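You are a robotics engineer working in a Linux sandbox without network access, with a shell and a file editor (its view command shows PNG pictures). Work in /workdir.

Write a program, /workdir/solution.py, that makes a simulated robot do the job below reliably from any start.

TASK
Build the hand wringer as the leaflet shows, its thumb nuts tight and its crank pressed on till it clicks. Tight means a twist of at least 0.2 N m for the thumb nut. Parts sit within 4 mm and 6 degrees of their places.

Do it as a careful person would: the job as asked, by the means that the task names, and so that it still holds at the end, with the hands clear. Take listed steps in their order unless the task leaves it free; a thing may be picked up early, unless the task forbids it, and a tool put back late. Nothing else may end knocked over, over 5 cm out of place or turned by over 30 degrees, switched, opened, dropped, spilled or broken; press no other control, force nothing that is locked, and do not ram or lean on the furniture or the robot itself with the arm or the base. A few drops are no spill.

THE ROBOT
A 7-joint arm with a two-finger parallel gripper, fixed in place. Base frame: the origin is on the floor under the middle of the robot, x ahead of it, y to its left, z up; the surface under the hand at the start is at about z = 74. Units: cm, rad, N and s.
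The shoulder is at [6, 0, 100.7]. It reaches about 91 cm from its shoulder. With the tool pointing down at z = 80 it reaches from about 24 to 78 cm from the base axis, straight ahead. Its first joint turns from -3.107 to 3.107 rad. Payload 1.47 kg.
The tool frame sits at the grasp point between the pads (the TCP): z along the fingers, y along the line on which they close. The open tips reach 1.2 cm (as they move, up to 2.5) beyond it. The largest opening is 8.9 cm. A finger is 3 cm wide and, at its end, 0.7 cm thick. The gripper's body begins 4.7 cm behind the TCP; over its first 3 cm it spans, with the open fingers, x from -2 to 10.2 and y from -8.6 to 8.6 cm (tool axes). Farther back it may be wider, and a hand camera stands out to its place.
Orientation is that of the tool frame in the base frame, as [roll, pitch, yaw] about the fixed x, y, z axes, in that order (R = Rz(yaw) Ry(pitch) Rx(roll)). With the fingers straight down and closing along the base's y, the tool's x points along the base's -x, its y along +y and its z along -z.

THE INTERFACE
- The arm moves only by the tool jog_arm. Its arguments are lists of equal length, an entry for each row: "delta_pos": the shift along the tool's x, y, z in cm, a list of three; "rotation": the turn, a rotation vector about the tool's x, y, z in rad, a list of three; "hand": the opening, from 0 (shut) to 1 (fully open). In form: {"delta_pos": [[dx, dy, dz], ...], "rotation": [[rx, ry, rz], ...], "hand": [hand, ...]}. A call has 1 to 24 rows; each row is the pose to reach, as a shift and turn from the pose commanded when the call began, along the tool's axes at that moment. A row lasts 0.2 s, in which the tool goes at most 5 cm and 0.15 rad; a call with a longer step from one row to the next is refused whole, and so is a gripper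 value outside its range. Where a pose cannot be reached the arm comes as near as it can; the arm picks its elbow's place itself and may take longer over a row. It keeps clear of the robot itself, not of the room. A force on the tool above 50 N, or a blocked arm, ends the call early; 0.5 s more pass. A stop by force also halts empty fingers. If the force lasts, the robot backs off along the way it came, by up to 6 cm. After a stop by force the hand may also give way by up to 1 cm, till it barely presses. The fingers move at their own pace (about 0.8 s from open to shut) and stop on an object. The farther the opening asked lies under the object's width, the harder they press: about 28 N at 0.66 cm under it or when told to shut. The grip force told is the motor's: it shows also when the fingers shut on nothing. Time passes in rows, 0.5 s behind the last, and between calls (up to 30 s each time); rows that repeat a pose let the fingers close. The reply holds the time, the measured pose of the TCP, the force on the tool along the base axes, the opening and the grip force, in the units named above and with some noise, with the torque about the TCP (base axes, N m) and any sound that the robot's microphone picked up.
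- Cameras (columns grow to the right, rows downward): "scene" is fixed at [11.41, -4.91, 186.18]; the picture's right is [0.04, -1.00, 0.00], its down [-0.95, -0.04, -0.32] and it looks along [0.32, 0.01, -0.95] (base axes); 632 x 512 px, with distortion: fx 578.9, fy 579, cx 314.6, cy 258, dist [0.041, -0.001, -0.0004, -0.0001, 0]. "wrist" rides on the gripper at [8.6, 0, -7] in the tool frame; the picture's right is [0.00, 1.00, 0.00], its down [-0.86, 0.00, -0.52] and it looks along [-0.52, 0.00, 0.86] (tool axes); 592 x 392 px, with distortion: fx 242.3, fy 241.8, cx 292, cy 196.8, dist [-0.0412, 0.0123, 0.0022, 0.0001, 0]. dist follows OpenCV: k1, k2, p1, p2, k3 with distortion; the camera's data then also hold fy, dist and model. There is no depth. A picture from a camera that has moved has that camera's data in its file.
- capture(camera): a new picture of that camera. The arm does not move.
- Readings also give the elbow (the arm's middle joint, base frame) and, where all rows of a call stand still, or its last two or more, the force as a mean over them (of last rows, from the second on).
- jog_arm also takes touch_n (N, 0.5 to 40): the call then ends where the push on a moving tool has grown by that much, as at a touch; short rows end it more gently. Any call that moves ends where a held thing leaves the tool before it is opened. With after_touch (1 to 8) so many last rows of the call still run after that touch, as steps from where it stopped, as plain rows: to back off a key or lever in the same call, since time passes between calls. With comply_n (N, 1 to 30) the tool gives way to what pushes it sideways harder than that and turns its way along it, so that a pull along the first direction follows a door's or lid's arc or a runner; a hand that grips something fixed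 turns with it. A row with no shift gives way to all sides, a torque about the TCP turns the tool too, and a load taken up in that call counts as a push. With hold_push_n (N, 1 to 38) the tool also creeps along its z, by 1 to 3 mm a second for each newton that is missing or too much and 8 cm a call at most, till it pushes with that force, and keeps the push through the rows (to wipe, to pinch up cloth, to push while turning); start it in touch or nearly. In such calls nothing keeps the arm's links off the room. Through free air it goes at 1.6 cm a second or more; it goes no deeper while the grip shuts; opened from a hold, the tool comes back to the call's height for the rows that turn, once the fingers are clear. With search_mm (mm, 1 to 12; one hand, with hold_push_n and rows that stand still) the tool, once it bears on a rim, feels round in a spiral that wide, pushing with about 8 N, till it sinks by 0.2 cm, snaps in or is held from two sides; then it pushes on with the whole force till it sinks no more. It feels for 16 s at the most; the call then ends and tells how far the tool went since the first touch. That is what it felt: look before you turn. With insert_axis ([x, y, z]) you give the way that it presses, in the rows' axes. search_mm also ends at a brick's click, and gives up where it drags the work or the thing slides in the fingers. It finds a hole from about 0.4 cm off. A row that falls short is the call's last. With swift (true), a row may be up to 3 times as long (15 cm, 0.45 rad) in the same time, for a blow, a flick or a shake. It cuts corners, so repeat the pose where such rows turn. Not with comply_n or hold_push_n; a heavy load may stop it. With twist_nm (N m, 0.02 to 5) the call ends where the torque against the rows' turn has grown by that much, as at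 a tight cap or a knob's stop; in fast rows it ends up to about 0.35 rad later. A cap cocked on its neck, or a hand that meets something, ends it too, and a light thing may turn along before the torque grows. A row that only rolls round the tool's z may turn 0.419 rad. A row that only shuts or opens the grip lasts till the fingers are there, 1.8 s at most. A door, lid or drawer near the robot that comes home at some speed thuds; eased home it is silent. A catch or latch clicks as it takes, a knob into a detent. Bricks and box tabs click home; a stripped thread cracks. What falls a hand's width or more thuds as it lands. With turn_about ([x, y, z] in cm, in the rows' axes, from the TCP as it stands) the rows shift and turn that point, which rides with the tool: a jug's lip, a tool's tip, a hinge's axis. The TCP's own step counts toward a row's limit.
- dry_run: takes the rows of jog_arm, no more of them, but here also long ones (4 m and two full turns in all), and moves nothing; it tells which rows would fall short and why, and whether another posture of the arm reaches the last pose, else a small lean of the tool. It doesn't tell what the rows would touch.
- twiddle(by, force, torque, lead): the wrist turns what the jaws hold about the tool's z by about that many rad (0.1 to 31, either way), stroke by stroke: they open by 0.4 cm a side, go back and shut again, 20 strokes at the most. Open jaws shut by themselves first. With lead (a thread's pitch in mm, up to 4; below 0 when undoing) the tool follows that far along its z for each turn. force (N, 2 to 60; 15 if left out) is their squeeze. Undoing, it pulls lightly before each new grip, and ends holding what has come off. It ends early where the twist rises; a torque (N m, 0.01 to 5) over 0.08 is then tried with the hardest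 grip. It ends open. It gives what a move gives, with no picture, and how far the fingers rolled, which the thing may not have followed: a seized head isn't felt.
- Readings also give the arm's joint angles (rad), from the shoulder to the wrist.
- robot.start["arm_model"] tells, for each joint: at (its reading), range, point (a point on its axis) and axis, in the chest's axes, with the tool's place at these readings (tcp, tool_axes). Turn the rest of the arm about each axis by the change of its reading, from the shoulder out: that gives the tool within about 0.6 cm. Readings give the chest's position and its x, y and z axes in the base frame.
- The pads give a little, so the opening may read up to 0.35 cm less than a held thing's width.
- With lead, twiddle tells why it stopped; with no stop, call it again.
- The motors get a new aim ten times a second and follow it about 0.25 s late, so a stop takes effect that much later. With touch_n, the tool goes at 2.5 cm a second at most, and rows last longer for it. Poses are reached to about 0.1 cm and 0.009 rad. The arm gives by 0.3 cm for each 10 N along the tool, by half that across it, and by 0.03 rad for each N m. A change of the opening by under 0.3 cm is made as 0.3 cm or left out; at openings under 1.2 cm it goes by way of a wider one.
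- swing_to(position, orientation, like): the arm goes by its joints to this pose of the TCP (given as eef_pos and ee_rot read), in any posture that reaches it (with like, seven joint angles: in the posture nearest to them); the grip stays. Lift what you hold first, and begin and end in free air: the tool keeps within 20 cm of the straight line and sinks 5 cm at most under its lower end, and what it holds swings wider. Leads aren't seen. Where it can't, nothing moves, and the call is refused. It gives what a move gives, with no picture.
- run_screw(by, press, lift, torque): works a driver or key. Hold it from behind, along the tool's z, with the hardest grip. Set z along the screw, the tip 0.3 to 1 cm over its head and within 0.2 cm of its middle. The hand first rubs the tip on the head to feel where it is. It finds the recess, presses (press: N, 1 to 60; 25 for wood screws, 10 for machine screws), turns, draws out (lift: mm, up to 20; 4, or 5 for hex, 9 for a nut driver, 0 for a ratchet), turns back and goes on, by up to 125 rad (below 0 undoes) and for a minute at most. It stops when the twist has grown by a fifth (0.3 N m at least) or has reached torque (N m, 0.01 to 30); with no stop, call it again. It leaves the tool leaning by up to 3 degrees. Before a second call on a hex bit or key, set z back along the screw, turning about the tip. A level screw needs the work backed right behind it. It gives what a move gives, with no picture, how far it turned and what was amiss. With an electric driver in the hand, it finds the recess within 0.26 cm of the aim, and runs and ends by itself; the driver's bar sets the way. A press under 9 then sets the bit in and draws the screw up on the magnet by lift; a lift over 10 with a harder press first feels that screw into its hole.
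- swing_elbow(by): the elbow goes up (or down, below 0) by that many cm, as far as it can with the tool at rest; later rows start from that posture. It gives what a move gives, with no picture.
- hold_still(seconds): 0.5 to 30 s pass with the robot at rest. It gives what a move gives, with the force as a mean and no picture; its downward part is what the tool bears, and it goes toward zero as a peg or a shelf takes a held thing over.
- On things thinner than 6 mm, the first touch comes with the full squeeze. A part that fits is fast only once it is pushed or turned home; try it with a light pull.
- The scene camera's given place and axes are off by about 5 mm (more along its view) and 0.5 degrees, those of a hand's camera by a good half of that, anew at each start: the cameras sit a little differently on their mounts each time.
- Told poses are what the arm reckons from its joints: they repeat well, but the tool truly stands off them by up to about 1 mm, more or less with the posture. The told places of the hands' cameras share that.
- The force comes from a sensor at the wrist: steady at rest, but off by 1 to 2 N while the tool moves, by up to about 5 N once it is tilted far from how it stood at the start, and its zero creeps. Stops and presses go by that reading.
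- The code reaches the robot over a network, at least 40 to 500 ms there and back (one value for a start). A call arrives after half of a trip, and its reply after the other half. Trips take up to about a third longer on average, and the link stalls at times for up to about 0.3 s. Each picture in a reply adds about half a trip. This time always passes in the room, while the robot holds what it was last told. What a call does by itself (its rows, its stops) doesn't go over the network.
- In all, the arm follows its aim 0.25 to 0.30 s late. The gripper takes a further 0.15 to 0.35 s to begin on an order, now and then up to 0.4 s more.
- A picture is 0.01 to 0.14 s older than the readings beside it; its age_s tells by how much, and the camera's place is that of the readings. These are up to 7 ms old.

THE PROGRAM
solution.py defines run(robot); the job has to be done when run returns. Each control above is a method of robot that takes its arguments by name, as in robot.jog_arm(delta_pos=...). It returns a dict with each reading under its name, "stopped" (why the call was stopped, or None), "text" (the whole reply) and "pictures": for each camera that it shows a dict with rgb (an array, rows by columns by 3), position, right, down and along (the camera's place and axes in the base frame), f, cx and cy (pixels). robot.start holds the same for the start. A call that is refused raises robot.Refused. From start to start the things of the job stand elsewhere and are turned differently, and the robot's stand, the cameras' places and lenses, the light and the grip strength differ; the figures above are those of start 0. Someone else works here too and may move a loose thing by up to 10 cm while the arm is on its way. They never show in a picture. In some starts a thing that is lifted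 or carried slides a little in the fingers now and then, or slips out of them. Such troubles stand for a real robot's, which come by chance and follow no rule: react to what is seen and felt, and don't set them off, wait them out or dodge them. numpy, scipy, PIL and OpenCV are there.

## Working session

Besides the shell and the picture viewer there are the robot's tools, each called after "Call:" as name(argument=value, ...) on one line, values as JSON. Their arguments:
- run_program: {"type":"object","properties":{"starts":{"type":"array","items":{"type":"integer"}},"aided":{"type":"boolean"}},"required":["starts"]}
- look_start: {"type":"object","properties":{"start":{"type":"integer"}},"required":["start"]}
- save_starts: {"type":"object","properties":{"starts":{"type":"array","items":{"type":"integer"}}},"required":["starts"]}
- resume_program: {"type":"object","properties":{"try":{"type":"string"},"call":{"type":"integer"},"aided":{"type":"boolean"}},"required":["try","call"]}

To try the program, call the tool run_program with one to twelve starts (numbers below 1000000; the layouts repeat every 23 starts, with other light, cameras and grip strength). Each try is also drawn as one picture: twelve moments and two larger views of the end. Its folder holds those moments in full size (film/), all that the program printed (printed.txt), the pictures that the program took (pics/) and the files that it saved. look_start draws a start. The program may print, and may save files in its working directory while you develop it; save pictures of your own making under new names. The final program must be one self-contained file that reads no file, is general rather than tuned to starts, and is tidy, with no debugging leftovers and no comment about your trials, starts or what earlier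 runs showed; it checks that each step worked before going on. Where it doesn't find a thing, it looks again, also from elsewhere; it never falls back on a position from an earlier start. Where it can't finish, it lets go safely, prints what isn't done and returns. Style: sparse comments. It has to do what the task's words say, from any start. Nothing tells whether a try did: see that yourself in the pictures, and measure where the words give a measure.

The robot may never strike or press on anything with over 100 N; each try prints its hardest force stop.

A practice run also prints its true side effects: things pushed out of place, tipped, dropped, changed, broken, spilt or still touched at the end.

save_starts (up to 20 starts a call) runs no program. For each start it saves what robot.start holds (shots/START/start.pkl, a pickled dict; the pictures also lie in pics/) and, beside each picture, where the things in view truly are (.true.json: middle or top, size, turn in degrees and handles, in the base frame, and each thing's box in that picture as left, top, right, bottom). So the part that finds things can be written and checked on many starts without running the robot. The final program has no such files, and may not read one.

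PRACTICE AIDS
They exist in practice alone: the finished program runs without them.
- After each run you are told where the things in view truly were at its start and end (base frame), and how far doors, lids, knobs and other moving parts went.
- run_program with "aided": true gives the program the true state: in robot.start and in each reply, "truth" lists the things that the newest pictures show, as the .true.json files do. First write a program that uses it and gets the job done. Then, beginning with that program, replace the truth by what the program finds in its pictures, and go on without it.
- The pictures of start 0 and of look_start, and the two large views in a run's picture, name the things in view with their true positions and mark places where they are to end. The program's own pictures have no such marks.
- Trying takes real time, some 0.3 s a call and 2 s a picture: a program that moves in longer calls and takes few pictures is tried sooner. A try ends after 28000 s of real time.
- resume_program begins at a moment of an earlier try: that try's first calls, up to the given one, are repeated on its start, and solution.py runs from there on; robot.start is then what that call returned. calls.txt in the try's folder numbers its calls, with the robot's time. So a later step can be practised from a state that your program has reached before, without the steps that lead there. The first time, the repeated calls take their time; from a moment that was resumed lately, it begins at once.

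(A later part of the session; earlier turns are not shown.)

```bash
cd /workdir && cat src/k_plan.py
```

```text
Take = collections.namedtuple("Take", "cost grasp width opening")
Put = collections.namedtuple("Put", "cost goal drop opening away")
# A pose for a part, the heights from which it may be let go, and the hand's way in and out as shifts from there.
Goal = collections.namedtuple("Goal", "cost pose drops way")
THREADED = (PEDESTAL, WOOD, PRESSURE, SPRING, BRIDGE)
STAND_OFF = 2.5
LEANS = [sign * lean for lean in (0, 12, 21, 30, 37, 45, 60) for sign in (1, -1)][1:]
PAD = np.array([(x, 0.0, -z) for x in np.arange(-1.3, 1.31, 0.2) for z in np.arange(0.15, 2.8, 0.2)])


def closings(thing, grip):
    """The directions, in the part's axes, along which the fingers may close, each with the way down."""
    kind, up = thing.kind, thing.T[2, :3]
    if grip.across is not None:
        lines = [s * np.eye(3)[grip.across] for s in (1, -1)]
        downs = np.vstack([np.eye(3), -np.eye(3)])
        return [(y, downs[(downs @ up + 9 * np.abs(downs @ y)).argmin()]) for y in lines if abs(y @ up) < 0.45]
    axis = np.eye(3)[kind.axis]
    if abs(axis @ up) > 0.7:
        down = -axis * np.sign(axis @ up)
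        return [(flat(a), down) for a in np.radians(np.arange(0, 360, 15))]
    y = unit(np.cross(axis, up))
    return [(s * y, unit(np.cross(axis, y))) for s in (1, -1)]


def hold_cost(kind, grasp, width):
    """How poor a grip is: by the pads' area on the part and their distance from its middle."""
    X = apply(grasp, PAD + [0, 0, tip(width)])
    gaps = np.array([kind.distance(X + s * width / 2 * grasp[:3, 1]) for s in (-1, 1)])
    touch = gaps < (0.04 + gaps.min(1, keepdims=True))
    if gaps.min() < -0.2 or gaps.min(1).max() > 0.15 or touch.sum(1).min() < 5:
        return np.inf
    lever = np.linalg.norm(np.mean([X[t].mean(0) for t in touch], axis=0) - kind.middle)
    return 12 / touch.sum(1).min() + (0.12 * lever if kind.radius < 8 else 0.0)


def lean_cost(down):
    return (np.arccos(np.clip(down, -1, 1)) / 0.8) ** 2


def strain(q):
    """The cost of a far-rolled wrist, a stretched or folded elbow and a shoulder that leans back."""
    excess = [abs(q[6]) - 1.9, abs(q[6]) - 2.76, 0.95 - q[3], 0.62 - q[3], q[3] - 3.0, -0.6 - q[1]]
    return np.maximum(0, excess) @ [0.4, 5.0, 1.0, 10.0, 10.0, 3.0]


def grasps(thing):
    """All ways to grip the thing as it lies: (cost, tool pose in its axes, width), cheapest first."""
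    kind, up, found = thing.kind, thing.T[2, :3], []
    floor = (kind.hull @ up).min() + 0.25
    for grip in kind.grips:
        for (y, down), lean in itertools.product(closings(thing, grip), LEANS):
            z = turn(y * math.radians(lean)) @ down
            x = np.cross(y, z)
            for spot, (i, side), depth in itertools.product(grip.spots, enumerate(grip.sideways), grip.deeper):
                point = np.array(spot) + side * x + depth * z
                point = point + unit(up - y * (up @ y)) * max(0.0, floor - point @ up + 1.5 * abs(x @ up))
                grasp = pose(point - z * tip(grip.width), np.c_[x, y, z])
                cost = hold_cost(kind, grasp, grip.width) + lean_cost(-z @ up) + 0.15 * (i > 0) + 2 * abs(y @ up)
                if cost < np.inf and -z @ up > 0.4:
                    found.append((cost + (grip.width > 8), grasp, grip.width))
    return sorted(found, key=lambda f: f[0])


def centred(grasp, slack=0.25):
    """Whether the tool's axis is the part's, as it must be to screw a nut on."""
    return grasp[2, 2] < -0.997 and np.linalg.norm(apply(inv(grasp), UP)[:2]) < slack


def suits(kind, grasp):
    """Whether a part that is held like this can be fitted: the crank is pressed on by hub and handle together."""
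    return centred(grasp) if kind is NUT else kind is not CRANK or abs(grasp[2, 1]) > 0.9


def variants(kind, T):
    """All poses in which the part looks as it does at T."""
    angles = np.radians(range(0, 360, 15))
    turns = [np.eye(3)] if kind.axis is None else [turn(np.eye(3)[kind.axis] * a) for a in angles]
    pivot = kind.middle if kind.axis != 0 else np.zeros(3)
    return [T @ pose(pivot - R @ pivot, R) for R in (twin @ spin for twin in kind.twins for spin in turns)]


def rise_for(kind, seat):
    """How far over its seat a part is clear of the rods."""
    return 6.0 if kind is CRANK else ROD_TOP + 1.0 - seat[2, 3] - kind.hull[:, 2].min()


def upward(height):
    return np.linspace(0, height, int(height / 1.7) + 2)[:, None] * UP


def clear_of(thing, T, width):
    """How far over the gripping pose T the fingers are well clear of the thing."""
    return max(5.0, apply(thing.T, thing.kind.hull)[:, 2].max() + 2.5 - apply(T, (0, 0, tip(width)))[2])


def flips(kind, R):
    """How many quarter turns a part with axes R lacks to stand as it does in the wringer."""
    if kind.axis == 0 or kind is CRANK:
        return round(abs(R[2, 0]))
    return round(math.acos(np.clip(max(R[2] @ twin[2] for twin in kind.twins), -1, 1)) / (math.pi / 2))


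class Planner:
    """Chooses how to take a part and how to put it down."""

    def __init__(self, arm, world):
        self.arm, self.world, self.snags, self.postures = arm, world, [], {}

    def posture(self, T):
        cell = 1.5 if np.linalg.norm(T[:3, 3] - self.arm.kin.shoulder) < 67 else 0.2
        key = np.rint(T[:3] * [30, 30, 30, 1] / cell).astype(int).tobytes(), cell
        if key not in self.postures:
            self.postures[key] = self.arm.kin.stretch(T)
        return self.postures[key]

    def way_in(self, T, width, way, thing, taking):
        """The cost of coming along `way` to T and closing or opening there, and the opening for it."""
        least = -0.3 if taking else 0.1
        shut = self.world.clearance(placed(moved(T, way[0]), hand_balls(round(width, 1))), [thing], 0.6)
        best, opening = -1.0, None
        for extra in (1.4, 0.7, 0.5) if shut > least else ():
            trial = round(min(OPEN, width + extra), 1)
            balls = np.vstack([placed(moved(T, shift), hand_balls(trial)) for shift in way])
            gap = min(shut, self.world.clearance(balls, [] if taking else [thing], 0.6))
            if gap > best + 0.02:
                best, opening = gap, trial
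            if gap >= min(shut, extra / 2 - 0.1, 0.35):
                break
        squeeze = 10 * max(0.0, 0.12 - best) * (1 + len(self.snags))
        return (2.5 * (0.6 - best) + squeeze if best > least else np.inf), opening

    def reach_cost(self, T, way, thing):
        """How awkward T and the end of its way are for the arm; poses like those that failed cost more."""
        q = self.posture(T)
        if q is None or self.world.clearance(self.arm.kin.links(q), [thing], 1.5) < 1.5:
            return np.inf
        joints = [q] + [self.posture(moved(T, shift)) for shift in way[[way[:, 2].argmax(), -1]]]
        if any(p is None for p in joints):
            return np.inf
        snags = sum(all(np.less(apart(T, snag), (1.2, 0.25))) for snag in self.snags)
        return np.abs(q) @ [0, 0, 0.3, 0, 0.2, 0, 0.15] + max(map(strain, joints)) + 1.5 * snags

    def put(self, thing, grasp, width, goals, bound=np.inf):
        """The best way to one of the goals with this grasp; None if there is none."""
        P = np.array([goal.pose for goal in goals]).reshape(-1, 4, 4) @ grasp
        costs = np.array([goal.cost for goal in goals]) + 0.6 * lean_cost(-P[:, 2, 2])
        costs[P[:, 2, 2] > -0.25] = np.inf
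        balls = hand_balls(round(width, 1))
        lowest = (P[:, 2, :3] @ balls[:, :3].T - balls[:, 3]).min(1) + P[:, 2, 3]
        best = None
        for i in np.argsort(costs):
            for drop in goals[i].drops:
                cost = costs[i] + 0.7 * drop
                if cost >= bound or lowest[i] + drop < TABLE + 0.1:
                    continue
                way = np.maximum(goals[i].way, (-np.inf, -np.inf, drop))
                tight, opening = self.way_in(P[i], width, way, thing, False)
                if cost + tight < bound:
                    cost += tight + self.reach_cost(P[i], way, thing)
                    if cost < bound:
                        best, bound = Put(cost, goals[i].pose, drop, opening, way[-1]), cost - 0.1
                    break
        return best

    def plan(self, thing, goals, fitting):
        """The best way to take the thing to one of the goals, as (Take, Put); None if there is none."""
        best, bound = None, 12.0 if fitting else 20.0
        for cost, grasp, width in grasps(thing):
            if cost >= bound:
                break
            if fitting and not suits(thing.kind, grasp):
                continue
            T = thing.T @ grasp
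            way = upward(clear_of(thing, T, width))
            tight, opening = self.way_in(T, width, way, thing, True)
            cost += tight + (self.reach_cost(T, way, thing) if cost + tight < bound else 0.0)
            put = self.put(thing, grasp, width, goals, bound - cost) if cost < bound else None
            if put:
                best, bound = (Take(cost, grasp, width, opening), put), cost + put.cost - 0.1
            elif best:
                # The longer the search goes on, the more another plan has to gain.
                bound -= 0.008 if cost < bound else 0.002
        return best

    def seat_goals(self, kind, seat):
        """The ways for a part to sit at its seat, which is given in the bed's axes."""
        T = self.world.of(BED)[0].T @ seat
        rise = rise_for(kind, seat)
        if kind is not CRANK:
            drops = [d for d in (0, 0.4, 0.8, 1.5, 2.5, 4.5) if d == 0 or (kind in THREADED and d < rise - 2.5)]
            return [Goal(0.0, V, drops, upward(rise)) for V in variants(kind, T)]
        way_in = np.vstack([STAND_OFF / 2 * T[:3, 0], upward(rise) + STAND_OFF * T[:3, 0]])
        others, goals = [t for t in self.world.things if t.kind in (CRANK, DRIVE)], []
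        for angle, side in itertools.product((1.57, 1.25, 1.9, 0.95, 2.2), (1, -1)):
            V = T @ pose(R=rx(side * angle))
            if self.world.clearance(specks(np.vstack(apply(V, kind.skin) + way_in[:, None])), others) > 0:
                way_out = upward(rise)[:, 2:] * side * V[:3, 1]
                goals.append(Goal(float(angle > 1.6), V, [0], np.vstack([way_out[:1], way_in, way_out])))
        return goals

    def handle_grip(self, crank):
        """The best tool pose for closing on the handle of the hanging crank; None if there is none."""
        options, way = [], upward(8)
        for yaw, lean, tilt in itertools.product((0, math.pi), (0, -0.2, -0.4, 0.15), (0, 0.35, -0.35)):
            R = rx(tilt) @ ry(-lean) @ downward(yaw)
            T = crank.T @ pose(np.array([4.9, 0, -4.6]) + R[:, 2] * (0.6 - tip(2.0)), R)
            tight = max(self.way_in(T, width, way, crank, True)[0] for width in (2.1, 6.6))
            options.append((tight + self.reach_cost(T, way, crank) + abs(tilt) + 0.5 * abs(lean), T))
        cost, T = min(options, key=lambda option: option[0])
        return T if cost < np.inf else None

    def drag(self, pan):
        """Where closed fingers go into the pan and how they move to give it room; None if it has enough."""
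        def room(shift):
            T = moved(pan.T, shift * across)
            return self.world.clearance(np.vstack([placed(T @ grasp, hand_balls(7.0)), placed(T, rim)]), [pan], 0.3)

        across, rim = unit(pan.T[:3, 1] * [1, 1, 0]), specks(PAN.points * [1, 1, 0] + 0.6 * UP)
        for _, grasp, _ in grasps(pan):
            T = moved(pan.T @ grasp, 0.4 * UP)
            shift = max(np.arange(-2.4, 2.5, 0.3), key=lambda s: room(s) - 0.02 * abs(s))
            stroke = across * (shift + 1.9 * np.sign(shift))
            if self.reach_cost(T, np.vstack([upward(5), stroke]), pan) < np.inf:
                return (T, stroke) if room(shift) > room(0) + 0.2 else None
        return None

    def clutter(self, thing):
        """Points on everything else that stands on the boards or near them."""
        return np.vstack([apply(t.T, t.kind.studs if t.kind in BOARDS else t.kind.skin)
                          for t in self.world.things if t is not thing])

    def free_spots(self, thing, clutter):
        """The roomiest places for setting a part down: on the boards, or on the table between them and the bed."""
        bases, radius = [t for t in self.world.things if t.kind in BOARDS + [BED]], thing.kind.radius
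        area = cv2.convexHull(np.vstack([apply(t.T, t.kind.hull)[:, :2] for t in bases]).astype(np.float32))
        xy = np.array([p for p in itertools.product(range(-90, 90, 2), repeat=2)
                       if cv2.pointPolygonTest(area, p, True) > 0], float)
        out = np.min([base.beyond(xy) for base in bases], axis=0)
        X = np.c_[xy, TABLE + BOARD * (out < 0)][(out > radius + 0.5) | (out < -4)]
        room = np.linalg.norm(X[:, None, :2] - clutter[:, :2], axis=2).min(1).clip(0, radius + 8)
        far = np.abs(np.linalg.norm((X - self.arm.kin.shoulder)[:, :2], axis=1) - 50)
        merit, spots = room - 0.25 * far - 0.5 * np.maximum(0, far - 14) - 2 * (X[:, 2] == TABLE), []
        for snag in self.snags:
            merit -= 5 * (np.linalg.norm(X[:, :2] - snag[:2, 3], axis=1) < 7)
        for i in np.argsort(-merit):
            if room[i] > min(radius + 1, 5) and all(np.linalg.norm(X[i] - s) > 7 for s in spots):
                spots.append(X[i])
        return spots[:3]

    def rest_goals(self, thing):
        """Ways to set a part down in the open: upright, or else lying with its top free and towards the robot."""
        kind, clutter, goals = thing.kind, self.clutter(thing), []
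        for (rank, spot), rest, yaw in itertools.product(enumerate(self.free_spots(thing, clutter)), kind.rests,
                                                         np.radians(range(0, 360, 45))):
            out = heading(spot - self.arm.kin.shoulder)
            T = kind.resting(rz(out + yaw) @ rest, spot, spot[2])
            if Thing(kind, T).distance(clutter).min() > 1.0:
                left, cost = flips(kind, rest), 0.3 * rank
                if left:
                    top = min((T[:3, :3] @ twin[:, 2] for twin in kind.twins), key=lambda top: top @ flat(out))
                    hand = np.array([[*(spot + f * (top + UP)), 6] for f in (9, 14)])
                    cost += 5 + 2 * top @ flat(out) + 6 * (left >= flips(kind, thing.T[:3, :3]))
                    cost += 3 * (self.world.clearance(hand, [thing]) < 0)
                upright = kind.axis is not None and abs(rest[2, kind.axis]) > 0.9
                goals += [Goal(cost, V, (0, 0.4, 0.8), upward(4)) for V in variants(kind, T)[::24 if upright else 1]]
        return goals

    def relocation(self, thing):
        """A plan for setting a part down elsewhere; if there is one, one that brings it nearer to upright."""
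        goals, left = self.rest_goals(thing), flips(thing.kind, thing.T[:3, :3])
        better = [goal for goal in goals if flips(thing.kind, goal.pose[:3, :3]) < left]
        return (better and self.plan(thing, better, fitting=False)) or self.plan(thing, goals, fitting=False)
```

```bash
cd /workdir && cat src/a_base.py src/c_shape.py src/d_kinds.py
```

```text
"""Builds the hand wringer as its leaflet shows.

The parts are found by fitting models of their edges to the hand camera's pictures. Each is gripped (and set down
and gripped anew if it lies badly), measured in the fingers, fitted by feel and checked before the next is fetched.
Lengths are in cm, and poses are 4 x 4 matrices in the base frame unless said otherwise.
"""
import collections
import contextlib
import copy
import functools
import itertools
import math

import cv2
import numpy as np
from scipy import ndimage
from scipy.spatial.transform import Rotation

UP = np.array([0.0, 0.0, 1.0])
TABLE, BOARD, BED_TOP = 74.0, 0.9, 2.1
ROD_X, ROD_Y, ROD_TOP, COLLAR = 11.5, 3.0, 17.05, 15.1
OPEN = 8.88
CAMERA = np.array([8.625, 0.0, -7.0])
CAMERA_TILT = 0.5434


class Trouble(Exception):
    """An attempt did not work."""


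class Failure(Exception):
    """A step cannot be done."""


def unit(v):
    v = np.asarray(v, float)
    return v / (np.linalg.norm(v, axis=-1, keepdims=True) + 1e-12)


def wrap(a, period=2 * math.pi):
    return (a + period / 2) % period - period / 2


def turn(w):
    return cv2.Rodrigues(np.asarray(w, float))[0]


def rotvec(R):
    return Rotation.from_matrix(R).as_rotvec()


def rx(a):
    return turn([a, 0, 0])


def ry(a):
    return turn([0, a, 0])


def rz(a):
    return turn([0, 0, a])


def pose(p=(0, 0, 0), R=None):
    T = np.eye(4)
    T[:3, 3] = p
    if R is not None:
        T[:3, :3] = R
    return T


def inv(T):
    return pose(-T[:3, :3].T @ T[:3, 3], T[:3, :3].T)


def apply(T, X):
    return np.asarray(X, float) @ T[:3, :3].T + T[:3, 3]


def moved(T, d):
    return pose(T[:3, 3] + d, T[:3, :3])


def between(A, B, f):
    return pose(A[:3, 3] + f * (B[:3, 3] - A[:3, 3]), A[:3, :3] @ turn(f * rotvec(A[:3, :3].T @ B[:3, :3])))


def apart(A, B):
    return np.linalg.norm(A[:3, 3] - B[:3, 3]), np.linalg.norm(rotvec(A[:3, :3].T @ B[:3, :3]))


def heading(v):
    return math.atan2(v[1], v[0])


def flat(a):
    return np.array([math.cos(a), math.sin(a), 0.0])


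def downward(yaw, lean=0.0):
    """Tool axes with the camera facing `yaw` and the fingers leaning that way by `lean`."""
    return rz(yaw) @ ry(-lean) @ np.diag([-1.0, 1.0, -1.0])


LENS = pose(CAMERA, ry(-CAMERA_TILT) @ rz(math.pi / 2))


class Shape:
    """A part's edges, round outlines and solids, in its own axes."""

    def __init__(self, step=0.3):
        self.step = step
        self.points, self.tangents = np.zeros((0, 3)), np.zeros((0, 3))
        self.cones, self.boxes, self.rounds = [], [], []

    def add(self, points, tangents):
        self.points = np.vstack([self.points, points])
        self.tangents = np.vstack([self.tangents, np.broadcast_to(tangents, points.shape)])

    def fractions(self, length):
        n = max(2, int(length / self.step + 0.37))
        return ((np.arange(n) + 0.7) / (n + 0.4))[:, None]

    def line(self, a, b):
        a, b = np.array(a, float), np.array(b, float)
        self.add(a + (b - a) * self.fractions(np.linalg.norm(b - a)), unit(b - a))

    def ring(self, centre, axis, radius, start=0.0, sweep=2 * math.pi, n=24):
        u, v = np.eye(3)[(axis + 1) % 3], np.eye(3)[(axis + 2) % 3]
        a = (start + sweep * (np.arange(n) + 0.5) / n)[:, None]
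        self.add(centre + radius * (np.cos(a) * u + np.sin(a) * v), np.cos(a) * v - np.sin(a) * u)

    def outline(self, corners, z):
        for a, b in zip(corners, corners[1:] + corners[:1]):
            self.line((*a, z), (*b, z))

    def prism(self, corners, lo, hi):
        self.outline(corners, lo)
        self.outline(corners, hi)
        for c in corners:
            self.line((*c, lo), (*c, hi))

    def box(self, lo, hi):
        self.boxes.append((np.array(lo, float), np.array(hi, float)))

    def rod(self, centre, axis, lo, hi, radius, end_radius=None, rings=(0, 1)):
        ends = [np.array(centre, float) + np.eye(3)[axis] * t for t in (lo, hi)]
        radii = (radius, end_radius or radius)
        f = self.fractions(hi - lo)
        self.cones.append((ends[0] + (ends[1] - ends[0]) * f, axis, radii[0] + (radii[1] - radii[0]) * f))
        self.rounds.append((np.array(centre, float), axis, lo, hi, sum(radii) / 2))
        for i in rings:
            self.ring(ends[i], axis, radii[i], n=24 if radius > 0.6 else 12)

    def edges(self, eye):
        """Points and tangents of all edges, with the outlines of round solids as seen from `eye`."""
        points, tangents = [self.points], [self.tangents]
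        for spine, axis, radius in self.cones:
            a = np.eye(3)[axis]
            d = (eye - spine[0]) * (1 - a)
            s = np.minimum(radius / (np.linalg.norm(d) + 1e-9), 1.0)
            d = unit(d)
            side = np.cross(a, d)
            for sign in (-1, 1):
                points.append(spine + radius * (s * d + sign * np.sqrt(1 - s * s) * side))
                tangents.append(np.broadcast_to(a, spine.shape))
        return np.vstack(points), np.vstack(tangents)

    def entry(self, X, D, grow=0.0):
        """The least t >= 0 at which each ray X + t D is inside a solid; inf if it never is."""
        D = np.where(np.abs(D) < 1e-9, 1e-9, D)
        X = np.broadcast_to(X, D.shape)
        best = np.full(len(D), np.inf)
        for lo, hi in self.boxes:
            g = np.maximum(grow, (lo - hi) * 0.45)
            a, b = (lo - g - X) / D, (hi + g - X) / D
            near, far = np.maximum(np.minimum(a, b).max(1), 0), np.maximum(a, b).min(1)
            best = np.where(near < far, np.minimum(best, near), best)
        for centre, axis, lo, hi, radius in self.rounds:
            Y = X - centre
            i, j = (axis + 1) % 3, (axis + 2) % 3
            A = D[:, i] ** 2 + D[:, j] ** 2
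            B = D[:, i] * Y[:, i] + D[:, j] * Y[:, j]
            root = np.sqrt(np.maximum(B * B - A * (Y[:, i] ** 2 + Y[:, j] ** 2 - (radius + grow) ** 2), 0))
            a, b = (lo - grow - Y[:, axis]) / D[:, axis], (hi + grow - Y[:, axis]) / D[:, axis]
            near = np.maximum(np.maximum(np.minimum(a, b), (-B - root) / A), 0)
            far = np.minimum(np.maximum(a, b), (-B + root) / A)
            best = np.where(near < far, np.minimum(best, near), best)
        return best

    def distance(self, X):
        """Distance of points from the solids, negative inside."""
        best = np.full(len(X), np.inf)
        for lo, hi in self.boxes:
            d = np.maximum(lo - X, X - hi)
            best = np.minimum(best, np.linalg.norm(np.maximum(d, 0), axis=1) + np.minimum(d.max(1), 0))
        for centre, axis, lo, hi, radius in self.rounds:
            Y = X - centre
            a = np.maximum(lo - Y[:, axis], Y[:, axis] - hi)
            r = np.hypot(Y[:, (axis + 1) % 3], Y[:, (axis + 2) % 3]) - radius
            best = np.minimum(best, np.hypot(np.maximum(a, 0), np.maximum(r, 0)) + np.minimum(np.maximum(a, r), 0))
        return best


def rectangle(x, y):
    return [(-x, -y), (x, -y), (x, y), (-x, y)]


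# The closing direction (None: any across the part's axis), the width, and where the fingertips may go:
# spots on the part, with shifts across the fingers and along them.
Grip = collections.namedtuple("Grip", "across width spots sideways deeper", defaults=((0.0,), (0.0,)))


class Kind(Shape):
    """A kind of part: its shape, colours, ways of lying, like turns and places to grip."""

    def __init__(self, name, count, colours, step, axis=None):
        super().__init__(step)
        self.name, self.count, self.colours, self.axis = name, count, colours.split(), axis
        self.rests, self.twins, self.grips = [np.eye(3)], [np.eye(3), rz(math.pi)], []
        self.lookalike, self.marks, self.berth = None, None, 0.0

    def hull(self):
        points = [np.array(list(itertools.product(*zip(lo, hi)))) for lo, hi in self.boxes]
        rims = Shape()
        for centre, axis, lo, hi, radius in self.rounds:
            for t in (lo, hi):
                rims.ring(centre + np.eye(3)[axis] * t, axis, radius, start=-math.pi / 16, n=16)
        return np.vstack(points + [rims.points])

    def middle(self):
        return (self.hull.min(0) + self.hull.max(0)) / 2

    def radius(self):
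        return np.linalg.norm(self.hull - self.middle, axis=1).max()

    def skin(self):
        return np.vstack([self.hull, self.edges(np.array([70.0, 80.0, 90.0]))[0][::3]])

    def marrow(self):
        X = self.middle + np.ptp(self.hull, axis=0) * (np.random.default_rng(0).random((1500, 3)) - 0.5)
        return X[self.distance(X) < -0.18][:120]

    def resting(self, R, xy, level):
        """The pose with axes R whose middle is over xy and whose lowest point is at `level`."""
        return pose([*(np.asarray(xy[:2]) - (R @ self.middle)[:2]), level - (self.hull @ R[2]).min()], R)


def make_bed():
    k = Kind("bed", 1, "green", 0.6)
    k.box((-14.5, -6.5, 0), (14.5, 6.5, 2.0))
    k.outline(rectangle(14.43, 6.45), 2.0)
    k.outline(rectangle(9.37, 3.17), 2.36)
    k.outline(rectangle(9.11, 2.91), 2.36)
    for x, y in rectangle(ROD_X, ROD_Y):
        k.rod((x, y, 0), 2, 2.0, ROD_TOP, 0.4, rings=(1,))
    return k


def make_pan():
    k = Kind("drip pan", 1, "pale", 0.5)
    k.box((-8.98, -2.82, 0), (8.98, 2.82, 1.52))
    k.outline(rectangle(8.98, 2.79), 0)
    k.outline(rectangle(8.98, 2.79), 1.52)
    k.outline(rectangle(8.7, 2.58), 1.52)
    k.grips = [Grip(1, 5.6, [(0, 0, 0.7)], (0.0, 1.5))]
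    return k


def make_block(name, colour, height, grooves):
    k = Kind(name, 2, colour, 0.3)
    k.box((-1.08, -4.15, 0), (1.08, 4.15, height))
    k.prism(rectangle(1.08, 4.17), 0, height)
    for z, side in itertools.product((0, height), (-1, 1)):
        k.ring((0, side * ROD_Y, z), 2, 0.44, n=12)
        if z in grooves:
            k.line((-1.08, side * 0.56, z), (1.08, side * 0.56, z))
    for z, x in itertools.product(grooves, (-1.08, 1.08)):
        k.ring((x, 0, z), 0, 0.56, math.pi * (z > 0), math.pi, n=6)
    k.rests += [ry(math.pi / 2), rx(math.pi / 2)]
    depths = sorted({round(z, 1) for z in (height - 0.7, height - 1.3, height / 2, 0.7)})
    k.grips = [Grip(0, 2.2, [(0, y, z) for y in (0, -1.3, 1.3, -2.6, 2.6) for z in depths]),
               Grip(1, 8.25, [(0, 0, z) for z in depths], (0.0, -0.7, 0.7), (0.0, 0.6))]
    return k


def make_pedestal():
    k = make_block("pedestal block", "green", 4.93, [4.93])
    k.rests.append(ry(math.pi))
    k.lookalike, k.marks = pose((0, 0, 4.93), ry(math.pi)), Kind("notch", 1, "green", 0.3)
    for x in (-1.08, 1.08):
        k.marks.ring((x, 0, 4.93), 0, 0.56, math.pi + 0.35, math.pi - 0.7, n=12)
    k.marks.boxes = k.boxes
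    return k


def make_wood():
    k = make_block("wooden block", "brown", 4.03, [0, 4.03])
    k.twins += [rx(math.pi), ry(math.pi)]
    return k


def make_pressure():
    k = make_block("pressure block", "red", 1.72, [0])
    k.box((-1.03, -1.27, 1.03), (1.03, 1.27, 3.51))
    k.prism(rectangle(1.03, 1.25), 1.72, 3.51)
    k.rests.append(ry(math.pi))
    k.grips.append(Grip(0, 2.15, [(0, 0, 2.3)]))
    return k


def make_roller(name, colour, end):
    k = Kind(name, 1, colour, 0.5, axis=0)
    k.rod((0, 0, 0), 0, -9.68, 9.68, 2.0)
    k.rod((0, 0, 0), 0, -10.15, 10.15, 0.8, rings=())
    k.rod((0, 0, 0), 0, -12.87, end, 0.5)
    k.grips = [Grip(None, 4.0, [(0, 0, 0)], (1.5, 0.0), (1.0,))]
    return k


def make_drive():
    k = make_roller("drive roller", "pale", 16.2)
    k.rod((0, 0, 0), 0, 14.28, COLLAR, 0.85)
    k.twins, k.lookalike = [np.eye(3)], pose(R=rz(math.pi))
    return k


def make_idle():
    return make_roller("idle roller", "tan", 12.87)


def make_bridge():
    k = Kind("bridge", 1, "red", 0.4)
    half = [(10.4, -1.5), (10.4, -4.18), (12.6, -4.18), (12.6, 4.18), (10.4, 4.18), (10.4, 1.5)]
    k.prism(half + [(-x, -y) for x, y in half], 0.08, 0.76)
    k.prism(rectangle(7.42, 0.65), 0.76, 2.52)
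    k.box((-12.6, -1.5, 0), (12.6, 1.5, 0.8))
    k.box((10.4, -4.2, 0), (12.6, 4.2, 0.8))
    k.box((-12.6, -4.2, 0), (-10.4, 4.2, 0.8))
    k.box((-7.5, -0.7, 0), (7.5, 0.7, 2.6))
    for x, y in rectangle(ROD_X, ROD_Y):
        k.ring((x, y, 0.76), 2, 0.45, n=12)
    k.grips = [Grip(1, 1.4, [(0, 0, z) for z in (1.1, 1.5, 1.9, 2.2)])]
    return k


def make_spring():
    k = Kind("spring", 4, "black", 0.2, axis=2)
    k.rod((0, 0, 0), 2, 0, 2.25, 0.72)
    k.rests.append(ry(math.pi / 2))
    k.twins = [np.eye(3), rx(math.pi)]
    k.grips = [Grip(across, width, [(0, 0, 1.15)], (0.0, -0.5, 0.5, -1.0, 1.0), (0.0, 0.45))
               for across, width in ((None, 1.5), (2, 2.3))]
    return k


def make_nut():
    k = Kind("thumb nut", 4, "brass", 0.2, axis=2)
    k.rod((0, 0, 0), 2, 0.43, 1.54, 1.28)
    k.rod((0, 0, 0), 2, 0, 0.43, 0.84, rings=(0,))
    for z in (0, 1.54):
        k.ring((0, 0, z), 2, 0.38, n=12)
    k.rests += [ry(math.pi / 2), ry(math.pi)]
    k.grips = [Grip(None, 2.6, [(0, 0, 1.0)], (0.0, -0.5, 0.5, -1.0, 1.0), (0.0, 0.45))]
    k.twins, k.lookalike = [np.eye(3)], pose((0, 0, 1.54), ry(math.pi))
    return k


def make_crank():
    k = Kind("crank", 1, "red brown", 0.25)
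    k.rod((0, 0, 0), 0, 0, 1.83, 1.06)
    k.ring((0, 0, 0), 0, 0.61, n=12)
    k.box((0.85, -1.0, -4.6), (1.56, 1.0, 0))
    for x, y in itertools.product((0.85, 1.56), (-1.0, 1.0)):
        k.line((x, y, -0.9), (x, y, -3.9))
    k.rod((0, 0, -4.6), 0, 0.85, 1.56, 1.03)
    k.rod((0, 0, -4.6), 0, 1.7, 3.0, 0.75, 0.88, rings=())
    k.rod((0, 0, -4.6), 0, 3.0, 4.5, 0.88, 1.0, rings=())
    k.rod((0, 0, -4.6), 0, 4.5, 6.0, 1.0, 1.05, rings=())
    k.rod((0, 0, -4.6), 0, 6.0, 6.47, 0.86, rings=(1,))
    k.rests = [rx(math.pi / 2), rx(-math.pi / 2), ry(-1.386)]
    k.grips = [Grip(2, 6.7, [(x, 0, -2.27) for x in (1.4, 1.8, 2.2)], deeper=(0.67,)),
               Grip(0, 5.63, [(3.655, 0, -4.6)], deeper=(0.67, -0.05))]
    k.twins = [np.eye(3)]
    return k


def make_leaflet():
    k = Kind("leaflet", 1, "pale", 0.8)
    k.box((0, -21, 0), (0.4, 21, 29.7))
    for y, z in ((-21, 0.2), (21, 29.7)):
        k.line((0, -21, z), (0, 21, z))
        k.line((0, y, 0), (0, y, 29.7))
    k.rests, k.twins, k.berth = [ry(math.pi / 6)], [np.eye(3)], 1.0
    return k


def make_fingers():
    """The outline of the open fingers, in the tool's axes."""
    k = Kind("fingers", 1, "black", 0.1)
    k.box((-2, -5, -8), (3, 5, -4.7))
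    for side in (-1, 1):
        k.line((1.56, side * 4.7, 1.01), (1.56, side * 5.1, 1.01))
        k.line((1.1, side * 4.39, 0.97), (-1.1, side * 4.39, 0.97))
        k.line((-1.3, side * 4.39, 0.8), (-1.3, side * 4.39, -1.2))
        k.line((1.56, side * 5.15, 1.0), (1.56, side * 5.15, 0.0))
    return k


def make_board(name, half_width, pegs=(), chocks=()):
    k = Kind(name, 1, "wood", 0.8)
    k.box((-17, -half_width, 0), (17, half_width, BOARD))
    k.outline(rectangle(17, half_width), BOARD)
    for y in pegs:
        k.rod((2.5, y, 0), 2, BOARD, BOARD + 1.0, 0.25, rings=(1,))
        k.twins, k.lookalike = [np.eye(3)], pose(R=rz(math.pi))
    studs = [(2.5, y) for y in pegs] + [corner for x in (6, 8) for y in chocks for corner in rectangle(x, y)]
    k.studs = np.array([(x, y, BOARD + 0.4) for x, y in studs])
    return k


BED, PAN, BRIDGE, CRANK, LEAFLET = make_bed(), make_pan(), make_bridge(), make_crank(), make_leaflet()
PEDESTAL, WOOD, PRESSURE = make_pedestal(), make_wood(), make_pressure()
DRIVE, IDLE, SPRING, NUT = make_drive(), make_idle(), make_spring(), make_nut()
FINGERS = make_fingers()
BOARDS = [make_board("roller board", 15, chocks=(3, 6, 10, 13)),
          make_board("parts board", 13, pegs=(-8.7, -2.9, 2.9, 8.7))]
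SCENERY = [LEAFLET] + BOARDS
PARTS = [BRIDGE, DRIVE, IDLE, PAN, PEDESTAL, WOOD, PRESSURE, CRANK, NUT, SPRING]


class Thing:
    """Something of a kind at pose T; a fitted part also has its seat in the bed's axes."""

    def __init__(self, kind, T):
        self.kind, self.T = kind, T
        self.score, self.evidence, self.seat = 0.0, 0.0, None

    @property
    def middle(self):
        return apply(self.T, self.kind.middle)

    def distance(self, X):
        return self.kind.distance(apply(inv(self.T), X))

    def beyond(self, xy):
        """How far points lie outside the footprint of a board or the bed."""
        return (np.abs((xy - self.T[:2, 3]) @ self.T[:2, :2]) - self.kind.boxes[0][1][:2]).max(-1)

    def entry(self, X, D, grow=0.0):
        back = inv(self.T)
        return self.kind.entry(apply(back, X), D @ back[:3, :3].T, grow)

    def clashes(self, other):
        if np.linalg.norm(self.middle - other.middle) > self.kind.radius + other.kind.radius:
            return False
        return any(b.distance(apply(a.T, a.kind.marrow)).min() < -0.15 for a, b in ((self, other), (other, self)))
```

```bash
cd /workdir && cat src/l_job.py
```

```text
ENDS, AXLE = (-ROD_X, ROD_X), 7.1
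# The nuts' pitch in mm, their twist in N m, and the angle from a rod's tip down to the bridge.
PITCH, TIGHT, RUN_DOWN = 1.25, 0.28, 36.5
RODS = ((-ROD_X, -ROD_Y), (ROD_X, ROD_Y), (-ROD_X, ROD_Y), (ROD_X, -ROD_Y))
# The leaflet's steps: each part with its seat in the bed's axes.
STEPS = [(kind, pose(place)) for kind, places in (
    (PAN, [(0, 0, BED_TOP)]),
    (PEDESTAL, [(x, 0, BED_TOP) for x in ENDS]),
    (DRIVE, [(0, 0, AXLE)]),
    (WOOD, [(x, 0, AXLE) for x in ENDS]),
    (IDLE, [(0, 0, 11.2)]),
    (PRESSURE, [(x, 0, 11.2) for x in ENDS]),
    (SPRING, [(x, y, 13.0) for x, y in RODS]),
    (BRIDGE, [(0, 0, 15.4)]),
    (NUT, [(x, y, 16.2) for x, y in RODS]),
    (CRANK, [(COLLAR, 0, AXLE)])) for place in places]
NUDGES = 0.12 * np.array([(0, 0), (0, 0), (1, 0), (-1, 0), (0, 1), (0, -1)])


class Job:
    """The leaflet's steps, with their checks and the ways out of mishaps."""

    def __init__(self, robot):
        self.robot, self.world = robot, World()
        self.arm = Arm(robot, self.world)
        self.sight = Sight(robot, self.arm, self.world)
        self.planner = Planner(self.arm, self.world)
        self.todo, self.origin, self.target, self.lost = list(STEPS), None, None, None
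        self.drags, self.holds = 0, {}

    @property
    def bed(self):
        return self.world.of(BED)[0]

    def build(self):
        self.sight.survey()
        self.draw_bed()
        self.choose_end()
        while self.todo:
            if self.todo[0][0] is CRANK:
                self.check_nuts()
            self.step(*self.todo[0])
            self.todo.pop(0)

    def draw_bed(self):
        """Slides the bed a little nearer by its near rods, if the upright tool cannot reach over the far ones."""
        arm, bed = self.arm, self.bed
        inward = bed.T[:3, 0] * np.sign((arm.kin.shoulder - bed.middle) @ bed.T[:3, 0])
        R, tips = downward(heading(inward)), apply(bed.T, [(x, y, ROD_TOP) for x, y in RODS])
        T = pose(tips.mean(0) + ROD_X * inward - 2.5 * UP, R)
        if all(arm.kin.stretch(pose(p + 4.5 * UP, R)) is not None for p in tips) or not arm.get_to(moved(T, 8 * UP)):
            return
        if arm.line(T, step=0.5, touch_n=5):
            arm.grip(0)
            arm.line(moved(T, 4 * inward), step=0.25, rest=2, touch_n=35)
            arm.grip(OPEN)
            self.world.move_bed(moved(bed.T, inward * max(0.0, (arm.T - T)[:3, 3] @ inward - 0.3)))
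        arm.line(moved(arm.aim, 8 * UP))
        self.sight.find_bed()

    def choose_end(self):
        """Turns the bed's axes so that the crank comes to the end where there is more room for it."""
        crank = Thing(CRANK, pose(R=CRANK.rests[0]))
        options = []
        for T in (self.bed.T, self.bed.T @ pose(R=rz(math.pi))):
            wringer = World()
            wringer.things = [Thing(BED, T)] + [Thing(kind, T @ seat) for kind, seat in STEPS[:-1]]
            wringer.things += [t for t in self.world.things if t.kind in SCENERY]
            planner, hanging = Planner(self.arm, wringer), Thing(CRANK, T @ STEPS[-1][1])
            goals = planner.seat_goals(*STEPS[-1])
            puts = [(cost, planner.put(crank, grasp, width, goals))
                    for cost, grasp, width in grasps(crank) if suits(CRANK, grasp)]
            cost = min((cost + put.cost for cost, put in puts if put), default=20.0)
            options.append((cost + 3.0 * (planner.handle_grip(hanging) is None), T))
        self.world.move_bed(min(options, key=lambda option: option[0])[1])

    def step(self, kind, seat):
        """Brings one part to its seat, starting over after a mishap."""
        self.planner.snags, why = [], "it cannot be turned the right way"
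        for _ in range(10):
            try:
                self.target = None
                self.recover()
                if self.fetch(kind, seat):
                    return
            except Lost as lost:
                self.lost, why = lost.thing, lost
            except Trouble as trouble:
                self.planner.snags += [] if self.target is None else [self.target]
                why = trouble
        raise Failure(why)

    def recover(self):
        """Empties the hand, and looks for a part that has been lost."""
        arm, lost = self.arm, self.lost
        if arm.load:
            self.lay_aside()
        if lost:
            self.world.things.remove(lost)
            self.lost, self.world.dropped = None, True
            arm.line(moved(arm.aim, 4 * UP), step=1.0, rest=8)
            arm.grip(OPEN)
            self.sight.look_around(lost.kind, lost.middle)
            if len(self.world.of(lost.kind)) < lost.kind.count:
                self.sight.search([lost.kind])

    def find(self, kind):
        """A loose part of this kind, freshly seen from close by."""
        def merit(thing):
            snags = sum(np.linalg.norm(T[:2, 3] - thing.middle[:2]) < 3 for T in self.planner.snags)
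            return thing.score + 0.5 * (self.bed.beyond(thing.middle[:2]) < 0) - 0.3 * snags

        for _ in range(12):
            guess = max((t for t in self.world.loose() if t.kind is kind), key=merit, default=None)
            self.arm.grip(OPEN)
            if guess is None:
                self.sight.search([kind])
                continue
            thing = self.sight.look(guess)
            if thing:
                return thing
            if len(self.world.of(kind)) < kind.count:
                self.sight.look_around(kind, guess.middle)
        raise Trouble(f"the {kind.name} was not found")

    def fetch(self, kind, seat):
        """Takes a part to its seat; False if it, or a neighbour, first had to be set down elsewhere."""
        planner, thing = self.planner, self.find(kind)
        self.target = thing.T
        drag = kind is PAN and self.drags < 3 and planner.drag(thing)
        if drag:
            self.drag(*drag)
            return False
        plan = planner.plan(thing, planner.seat_goals(kind, seat), fitting=True)
        if plan:
            self.pick(thing, plan[0])
            self.mount(seat, plan[1])
            return True
        gaps = {t: t.distance(apply(thing.T, kind.skin)).min() for t in self.world.loose() if t is not thing}
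        options = []
        for mover in [thing] + sorted((t for t in gaps if gaps[t] < 4), key=gaps.get):
            plan = planner.relocation(mover)
            if plan:
                options.append((plan[0].cost + 4 * (mover is not thing and mover.kind.radius > 8), mover, *plan))
                if options[-1][0] < 5:
                    break
        if not options:
            raise Trouble(f"the {kind.name} cannot be gripped")
        _, mover, take, put = min(options, key=lambda option: option[0])
        self.pick(mover, take)
        self.set_down(put)
        planner.snags.append(self.target)
        return False

    def drag(self, T, shift):
        """Slides the pan from inside, away from what leaves no room for a finger beside it."""
        arm = self.arm
        self.drags += 1
        arm.travel(moved(T, 6 * UP))
        arm.grip(0)
        if arm.line(T, step=0.5, touch_n=4):
            arm.line(moved(T, shift), step=0.3, rest=1, touch_n=6)
            arm.line(moved(arm.aim, -1.2 * unit(shift)))
        arm.line(moved(arm.aim, 6 * UP))

    def pick(self, thing, take):
        arm, name = self.arm, thing.kind.name
        T = self.target = thing.T @ take.grasp
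        rise = UP * clear_of(thing, T, take.width)
        arm.grip(take.opening)
        arm.travel(moved(T, rise))
        if not self.sight.confirm(thing):
            raise Trouble(f"the {name} has been moved")
        T = thing.T @ take.grasp
        if arm.line(moved(T, 0.6 * UP), step=1.0, touch_n=5):
            arm.line(T, step=0.2, rest=1, touch_n=5)
        if arm.T[2, 3] < T[2, 3] + 0.25:
            arm.grip(0)
        if arm.opening or abs(arm.width - take.width) > 0.35:
            arm.grip(take.opening)
            arm.line(moved(T, rise), step=1.5)
            raise Trouble(f"the {name} was not gripped")
        off = inv(T) @ arm.T
        arm.load, arm.grasp = thing, take.grasp @ pose(off[:3, 3] * [1, 0, 1], ry(rotvec(off[:3, :3])[1]))
        self.origin = thing.T
        self.sight.memorise()
        arm.line(moved(arm.aim, rise), step=1.5)

    def set_down(self, put):
        arm = self.arm
        self.target = put.goal @ arm.grasp
        arm.travel(moved(self.target, 4 * UP))
        self.sight.check_load(self.sight.snap())
        T = put.goal @ arm.grasp
        arm.line(moved(T, 4 * UP))
        if arm.line(moved(T, UP), step=0.5, touch_n=4):
            arm.line(moved(T, UP * (put.drop - 0.1)), step=0.15, touch_n=4)
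        arm.release(put.opening)
        arm.line(moved(arm.aim, 6 * UP))

    def lay_aside(self):
        """Puts the held part down in the open; a long one goes back where it came from."""
        arm = self.arm
        goals = self.planner.rest_goals(arm.load)
        if arm.load.kind.radius > 8:
            goals.append(Goal(-2.0, self.origin, (0, 0.4), upward(4)))
        put = self.planner.put(arm.load, arm.grasp, arm.width, goals)
        if not put:
            raise Trouble(f"there is no place to put the {arm.load.kind.name} down")
        self.set_down(put)

    def revise(self, seat, bearing):
        """The way to its seat for the part as it is now held; if it can be, with this bearing in the bed's axes."""
        arm, goals = self.arm, self.planner.seat_goals(self.arm.load.kind, seat)
        same = min(goals, key=lambda goal: apart(goal.pose, self.bed.T @ bearing)[1])
        put = functools.partial(self.planner.put, arm.load, arm.grasp, arm.width)
        return put([same]) or put(goals)

    def line_up(self, seat, put, offset):
        """Measures the held part and the bed from `offset` off the seat; gives the way to put it there."""
        arm, load, searched = self.arm, self.arm.load, False
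        put = self.revise(seat, inv(self.bed.T) @ put.goal) or put
        for _ in range(4):
            self.target = put.goal @ arm.grasp
            arm.travel(moved(self.target, self.bed.T[:3, :3] @ offset))
            bearing, view = inv(self.bed.T) @ put.goal, self.sight.snap()
            known = self.sight.check_load(view)
            if not self.sight.track_bed([view]) and not searched:
                self.sight.find_bed()
                searched = True
            put = self.revise(seat, bearing)
            if not known or not put or (load.kind is NUT and not centred(arm.grasp, 0.45)):
                raise Trouble(f"the {load.kind.name} has slid in the fingers")
            far, angle = apart(moved(put.goal @ arm.grasp, self.bed.T[:3, :3] @ offset), arm.T)
            if far < 0.5 and angle < 0.05:
                return put
        raise Trouble(f"the {load.kind.name} cannot be lined up")

    def mount(self, seat, put):
        """Fits the held part at its seat, aiming a little differently after each miss."""
        arm, thing = self.arm, self.arm.load
        kind, rise = thing.kind, rise_for(thing.kind, seat)
        offset, across = (np.array([STAND_OFF, 0, 0]), [1, 2]) if kind is CRANK else (rise * UP, [0, 1])
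        fit = {CRANK: self.press_on, NUT: self.start_thread}.get(kind, self.lower)
        for shift in NUDGES:
            put = self.line_up(seat, put, offset)
            T = moved(put.goal @ arm.grasp, self.bed.T[:3, across] @ shift)
            if fit(T, seat, put.drop) and self.finish(seat, put):
                return
            back = self.bed.T[:3, :3] @ offset
            arm.line(moved(arm.aim, back * (1 - (arm.aim - T)[:3, 3] @ back / (back @ back))), step=1.0)
        raise Trouble(f"the {kind.name} does not go on")

    def finish(self, seat, put):
        """Lets the fitted part go and checks it; if it sits badly, takes it up again and gives False."""
        arm, thing = self.arm, self.arm.load
        kind, self.holds[thing] = thing.kind, Take(0.0, arm.grasp, arm.width, put.opening)
        arm.release(put.opening)
        thing.seat = seat if kind is CRANK else inv(self.bed.T) @ put.goal
        thing.T = self.bed.T @ thing.seat
        if kind is NUT:
            self.screw_down(thing)
            return True
        arm.line(moved(arm.aim, unit(put.away) * max(6.0, np.linalg.norm(put.away))), step=2.0)
        if kind is CRANK:
            self.hang(thing)
            return True
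        seen = self.sight.check_seat(thing)
        if seen and fits(seen.T, thing.T):
            return True
        thing.seat = None
        if not seen:
            raise Lost(thing)
        thing.T = seen.T
        self.pick(thing, self.holds[thing])
        return False

    def lower(self, T, seat, drop):
        """Lowers the held part to `drop` over the tool pose T, following where it is pushed aside."""
        arm, kind, meet = self.arm, self.arm.load.kind, ROD_TOP - seat[2, 3]
        # Blocks that come down on a roller's shaft keep outward, off its shoulder.
        outward = 0.1 * np.sign(seat[0, 3]) * self.bed.T[:3, 0] * (kind in (WOOD, PRESSURE))
        legs, push = [(1.0, 1.0, outward), (-0.3, 0.12, outward)], 6
        if kind in THREADED:
            legs, push = [(meet + 0.4, 0.3, 0), (meet - 0.7, 0.12, 0)] + legs, 9
        drift = np.zeros(3)
        for tries in range(5):
            if tries:
                self.wiggle(arm.load.middle, 0.3 if kind is BRIDGE else 0.2)
            for height, step, aside in legs:
                goal = moved(T, UP * max(height, drop or height) + aside + drift)
                if (arm.aim - goal)[2, 3] > 0.05 and not arm.line(goal, step=step, rest=1, touch_n=push):
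                    break
            left, push = (arm.T - T)[2, 3], 6
            drift += (arm.T - arm.aim)[:3, 3] * [1, 1, 0]
            if left < drop + (0.15 if kind is BRIDGE and tries < 3 else 0.35) or np.linalg.norm(drift) > 0.5:
                break
        # A part that is well onto its rods may be left to fall the last bit.
        return left < drop + 0.35 or (kind in THREADED and left < min(drop + 0.9, meet - 1.6))

    def wiggle(self, centre, depth):
        """Lets a part that has caught on an edge sink by `depth` while it is moved to and fro in all directions."""
        arm, middle, poses = self.arm, pose(centre), []
        for i in range(46):
            shift = 0.25 * math.sin(0.7 * i) * flat(0.27 * i) + UP * (0.05 - (depth + 0.05) * i / 45)
            poses.append(middle @ pose(shift, rz(0.008 * math.sin(0.42 * i))) @ inv(middle) @ arm.T)
        arm.rows(poses)

    def start_thread(self, T, seat, _):
        """Sets the held nut on its rod's tip and gives it a quarter turn; False if it does not get there."""
        arm, meet = self.arm, ROD_TOP - seat[2, 3]
        axis = pose((T @ inv(arm.grasp))[:3, 3])
        if not arm.line(moved(T, UP * (meet + 0.4)), rest=2, touch_n=5):
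            return False
        if arm.line(moved(T, UP * (meet - 0.6)), step=0.06, touch_n=3):
            return False
        arm.rows([axis @ pose(-UP * 0.1 * PITCH * a / (2 * math.pi), rz(-a)) @ inv(axis) @ arm.aim
                  for a in np.arange(0.1, 1.55, 0.1)])
        arm.line(moved(arm.aim, -0.2 * UP), step=0.05, touch_n=3)
        return True

    def screw_down(self, nut):
        """Runs a started nut down to its seat, till it is both felt to be tight and seen to be down."""
        arm, turned = self.arm, 0.0
        for tries in range(4):
            if tries and not self.reach_nut(nut, turned):
                self.let_be(nut)
                continue
            tight, turned = self.tighten(nut, turned)
            early = tight and turned < 0.7 * RUN_DOWN and tries < 2
            if early:
                arm.twiddle(-3, torque=3 * TIGHT, lead=-PITCH)
                turned -= abs(arm.reply["fingers rolled"])
            self.let_be(nut)
            seen = self.sight.check_seat(nut)
            if early:
                self.settle_bridge()
            elif tight and (not seen or (seen.T - nut.T)[2, 3] < 0.5):
                return
            elif not seen:
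                raise Lost(nut)
        raise Failure("a thumb nut does not come tight")

    def over(self, nut, turned):
        """The upright tool pose for turning a nut that has been run down by this angle."""
        left = max(0.0, RUN_DOWN - turned) * 0.1 * PITCH / (2 * math.pi)
        facing = heading(-(nut.T @ self.holds[nut].grasp)[:3, 0])
        return pose(nut.T[:3, 3] + UP * (left + 0.7 + tip(2.6)), downward(facing))

    def reach_nut(self, nut, turned):
        """Brings the open fingers round a nut that is on its rod; False if they do not get there."""
        self.arm.grip(self.holds[nut].opening)
        if not any(self.arm.get_to(moved(self.over(nut, turned), rise * UP)) for rise in (3.0, 1.3)):
            return False
        self.sight.track_bed([self.sight.snap()])
        return self.arm.line(self.over(nut, turned), step=0.4, touch_n=5)

    def let_be(self, thing):
        """Opens the fingers from a fitted part and lifts them clear."""
        self.arm.grip(self.holds[thing].opening)
        self.arm.line(moved(self.arm.aim, 6 * UP), step=2.0)

    def tighten(self, nut, turned):
        """Turns on the nut between the fingers; gives whether the twist rose to TIGHT, and the angle reached."""
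        arm = self.arm
        arm.line(self.over(nut, turned))
        for _ in range(4):
            arm.twiddle(31, torque=TIGHT, lead=PITCH)
            turned += arm.reply["fingers rolled"]
            if "rose to the torque" in arm.stopped or "on nothing" in arm.stopped:
                break
            arm.line(moved(arm.aim, UP * (self.over(nut, turned) - arm.aim)[2, 3]), rest=1, touch_n=5)
        return "rose to the torque" in arm.stopped, turned

    def settle_bridge(self):
        """Takes the bridge by its rib and works it down, in case it has caught on a rod's shoulder."""
        arm, bridge = self.arm, self.world.fitted(BRIDGE)[0]
        T = moved(bridge.T @ self.holds[bridge].grasp, 0.3 * UP)
        arm.grip(self.holds[bridge].opening)
        if arm.get_to(moved(T, 6 * UP)) and arm.line(T, step=0.5, touch_n=5):
            arm.grip(0)
            for _ in range(2):
                self.wiggle(bridge.middle, 0.3)
        self.let_be(bridge)

    def check_nuts(self):
        """Tries all the nuts once more, since each may have been eased by the next."""
        for nut in sorted(self.world.fitted(NUT), key=lambda nut: nut.seat[0, 3]):
            if not (self.reach_nut(nut, RUN_DOWN) and self.tighten(nut, RUN_DOWN)[0]):
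                print("A thumb nut was not found tight when it was tried again.")
            self.let_be(nut)

    def press_on(self, T, *_):
        """Pushes the held crank onto the stub, feeling for it if need be; True at the click."""
        arm, out = self.arm, self.bed.T[:3, 0]
        arm.line(moved(T, 1.6 * out), rest=2)
        idle = arm.force @ out
        arm.line(T, step=0.08, touch_n=3)
        if not arm.clicked and (arm.T - T)[:3, 3] @ out > 0.4:
            arm.rows([arm.aim] * 3, hold_push_n=14, search_mm=5, insert_axis=(-out @ arm.aim[:3, :3]).tolist())
        while not arm.clicked and arm.force @ out - idle < 20 and (arm.aim - T)[:3, 3] @ out > -1.8:
            if not arm.line(moved(arm.aim, -0.2 * out), rest=3):
                break
        clicked = arm.clicked
        arm.line(moved(arm.T, 0.03 * out))
        return clicked

    def hang(self, crank):
        """Closes the fingers on the crank's handle, which shows that it is on and makes it hang straight."""
        arm, T = self.arm, self.planner.handle_grip(crank)
        arm.grip(7.3)
        if T is None or not arm.get_to(moved(T, 8 * UP)):
            return
        if arm.line(T, step=0.5, touch_n=4):
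            arm.grip(0)
        felt = arm.width > 1.0
        arm.grip(max(3.5, arm.opening))
        arm.line(moved(T, 8 * UP), step=1.0)
        if not felt:
            raise Lost(crank)

    def leave(self):
        """Lets go of whatever is still held and lifts the hand clear."""
        arm = self.arm
        with contextlib.suppress(Trouble):
            if arm.load:
                self.lay_aside()
        with contextlib.suppress(Trouble):
            if arm.load:
                arm.line(moved(arm.aim, UP * (TABLE - arm.aim[2, 3])), step=0.5, touch_n=4)
        arm.release(max(arm.opening, arm.width + 1.4 * (arm.opening == 0)))
        G, _ = arm.gate(arm.aim, TABLE + ROD_TOP + 12)
        arm.line(moved(arm.aim, 8 * UP) if G is None else G)


def run(robot):
    job = Job(robot)
    try:
        job.build()
    except (Trouble, Failure, robot.Refused) as why:
        print(f"Not done ({why}): " + ", ".join(kind.name for kind, _ in job.todo))
    job.leave()
```

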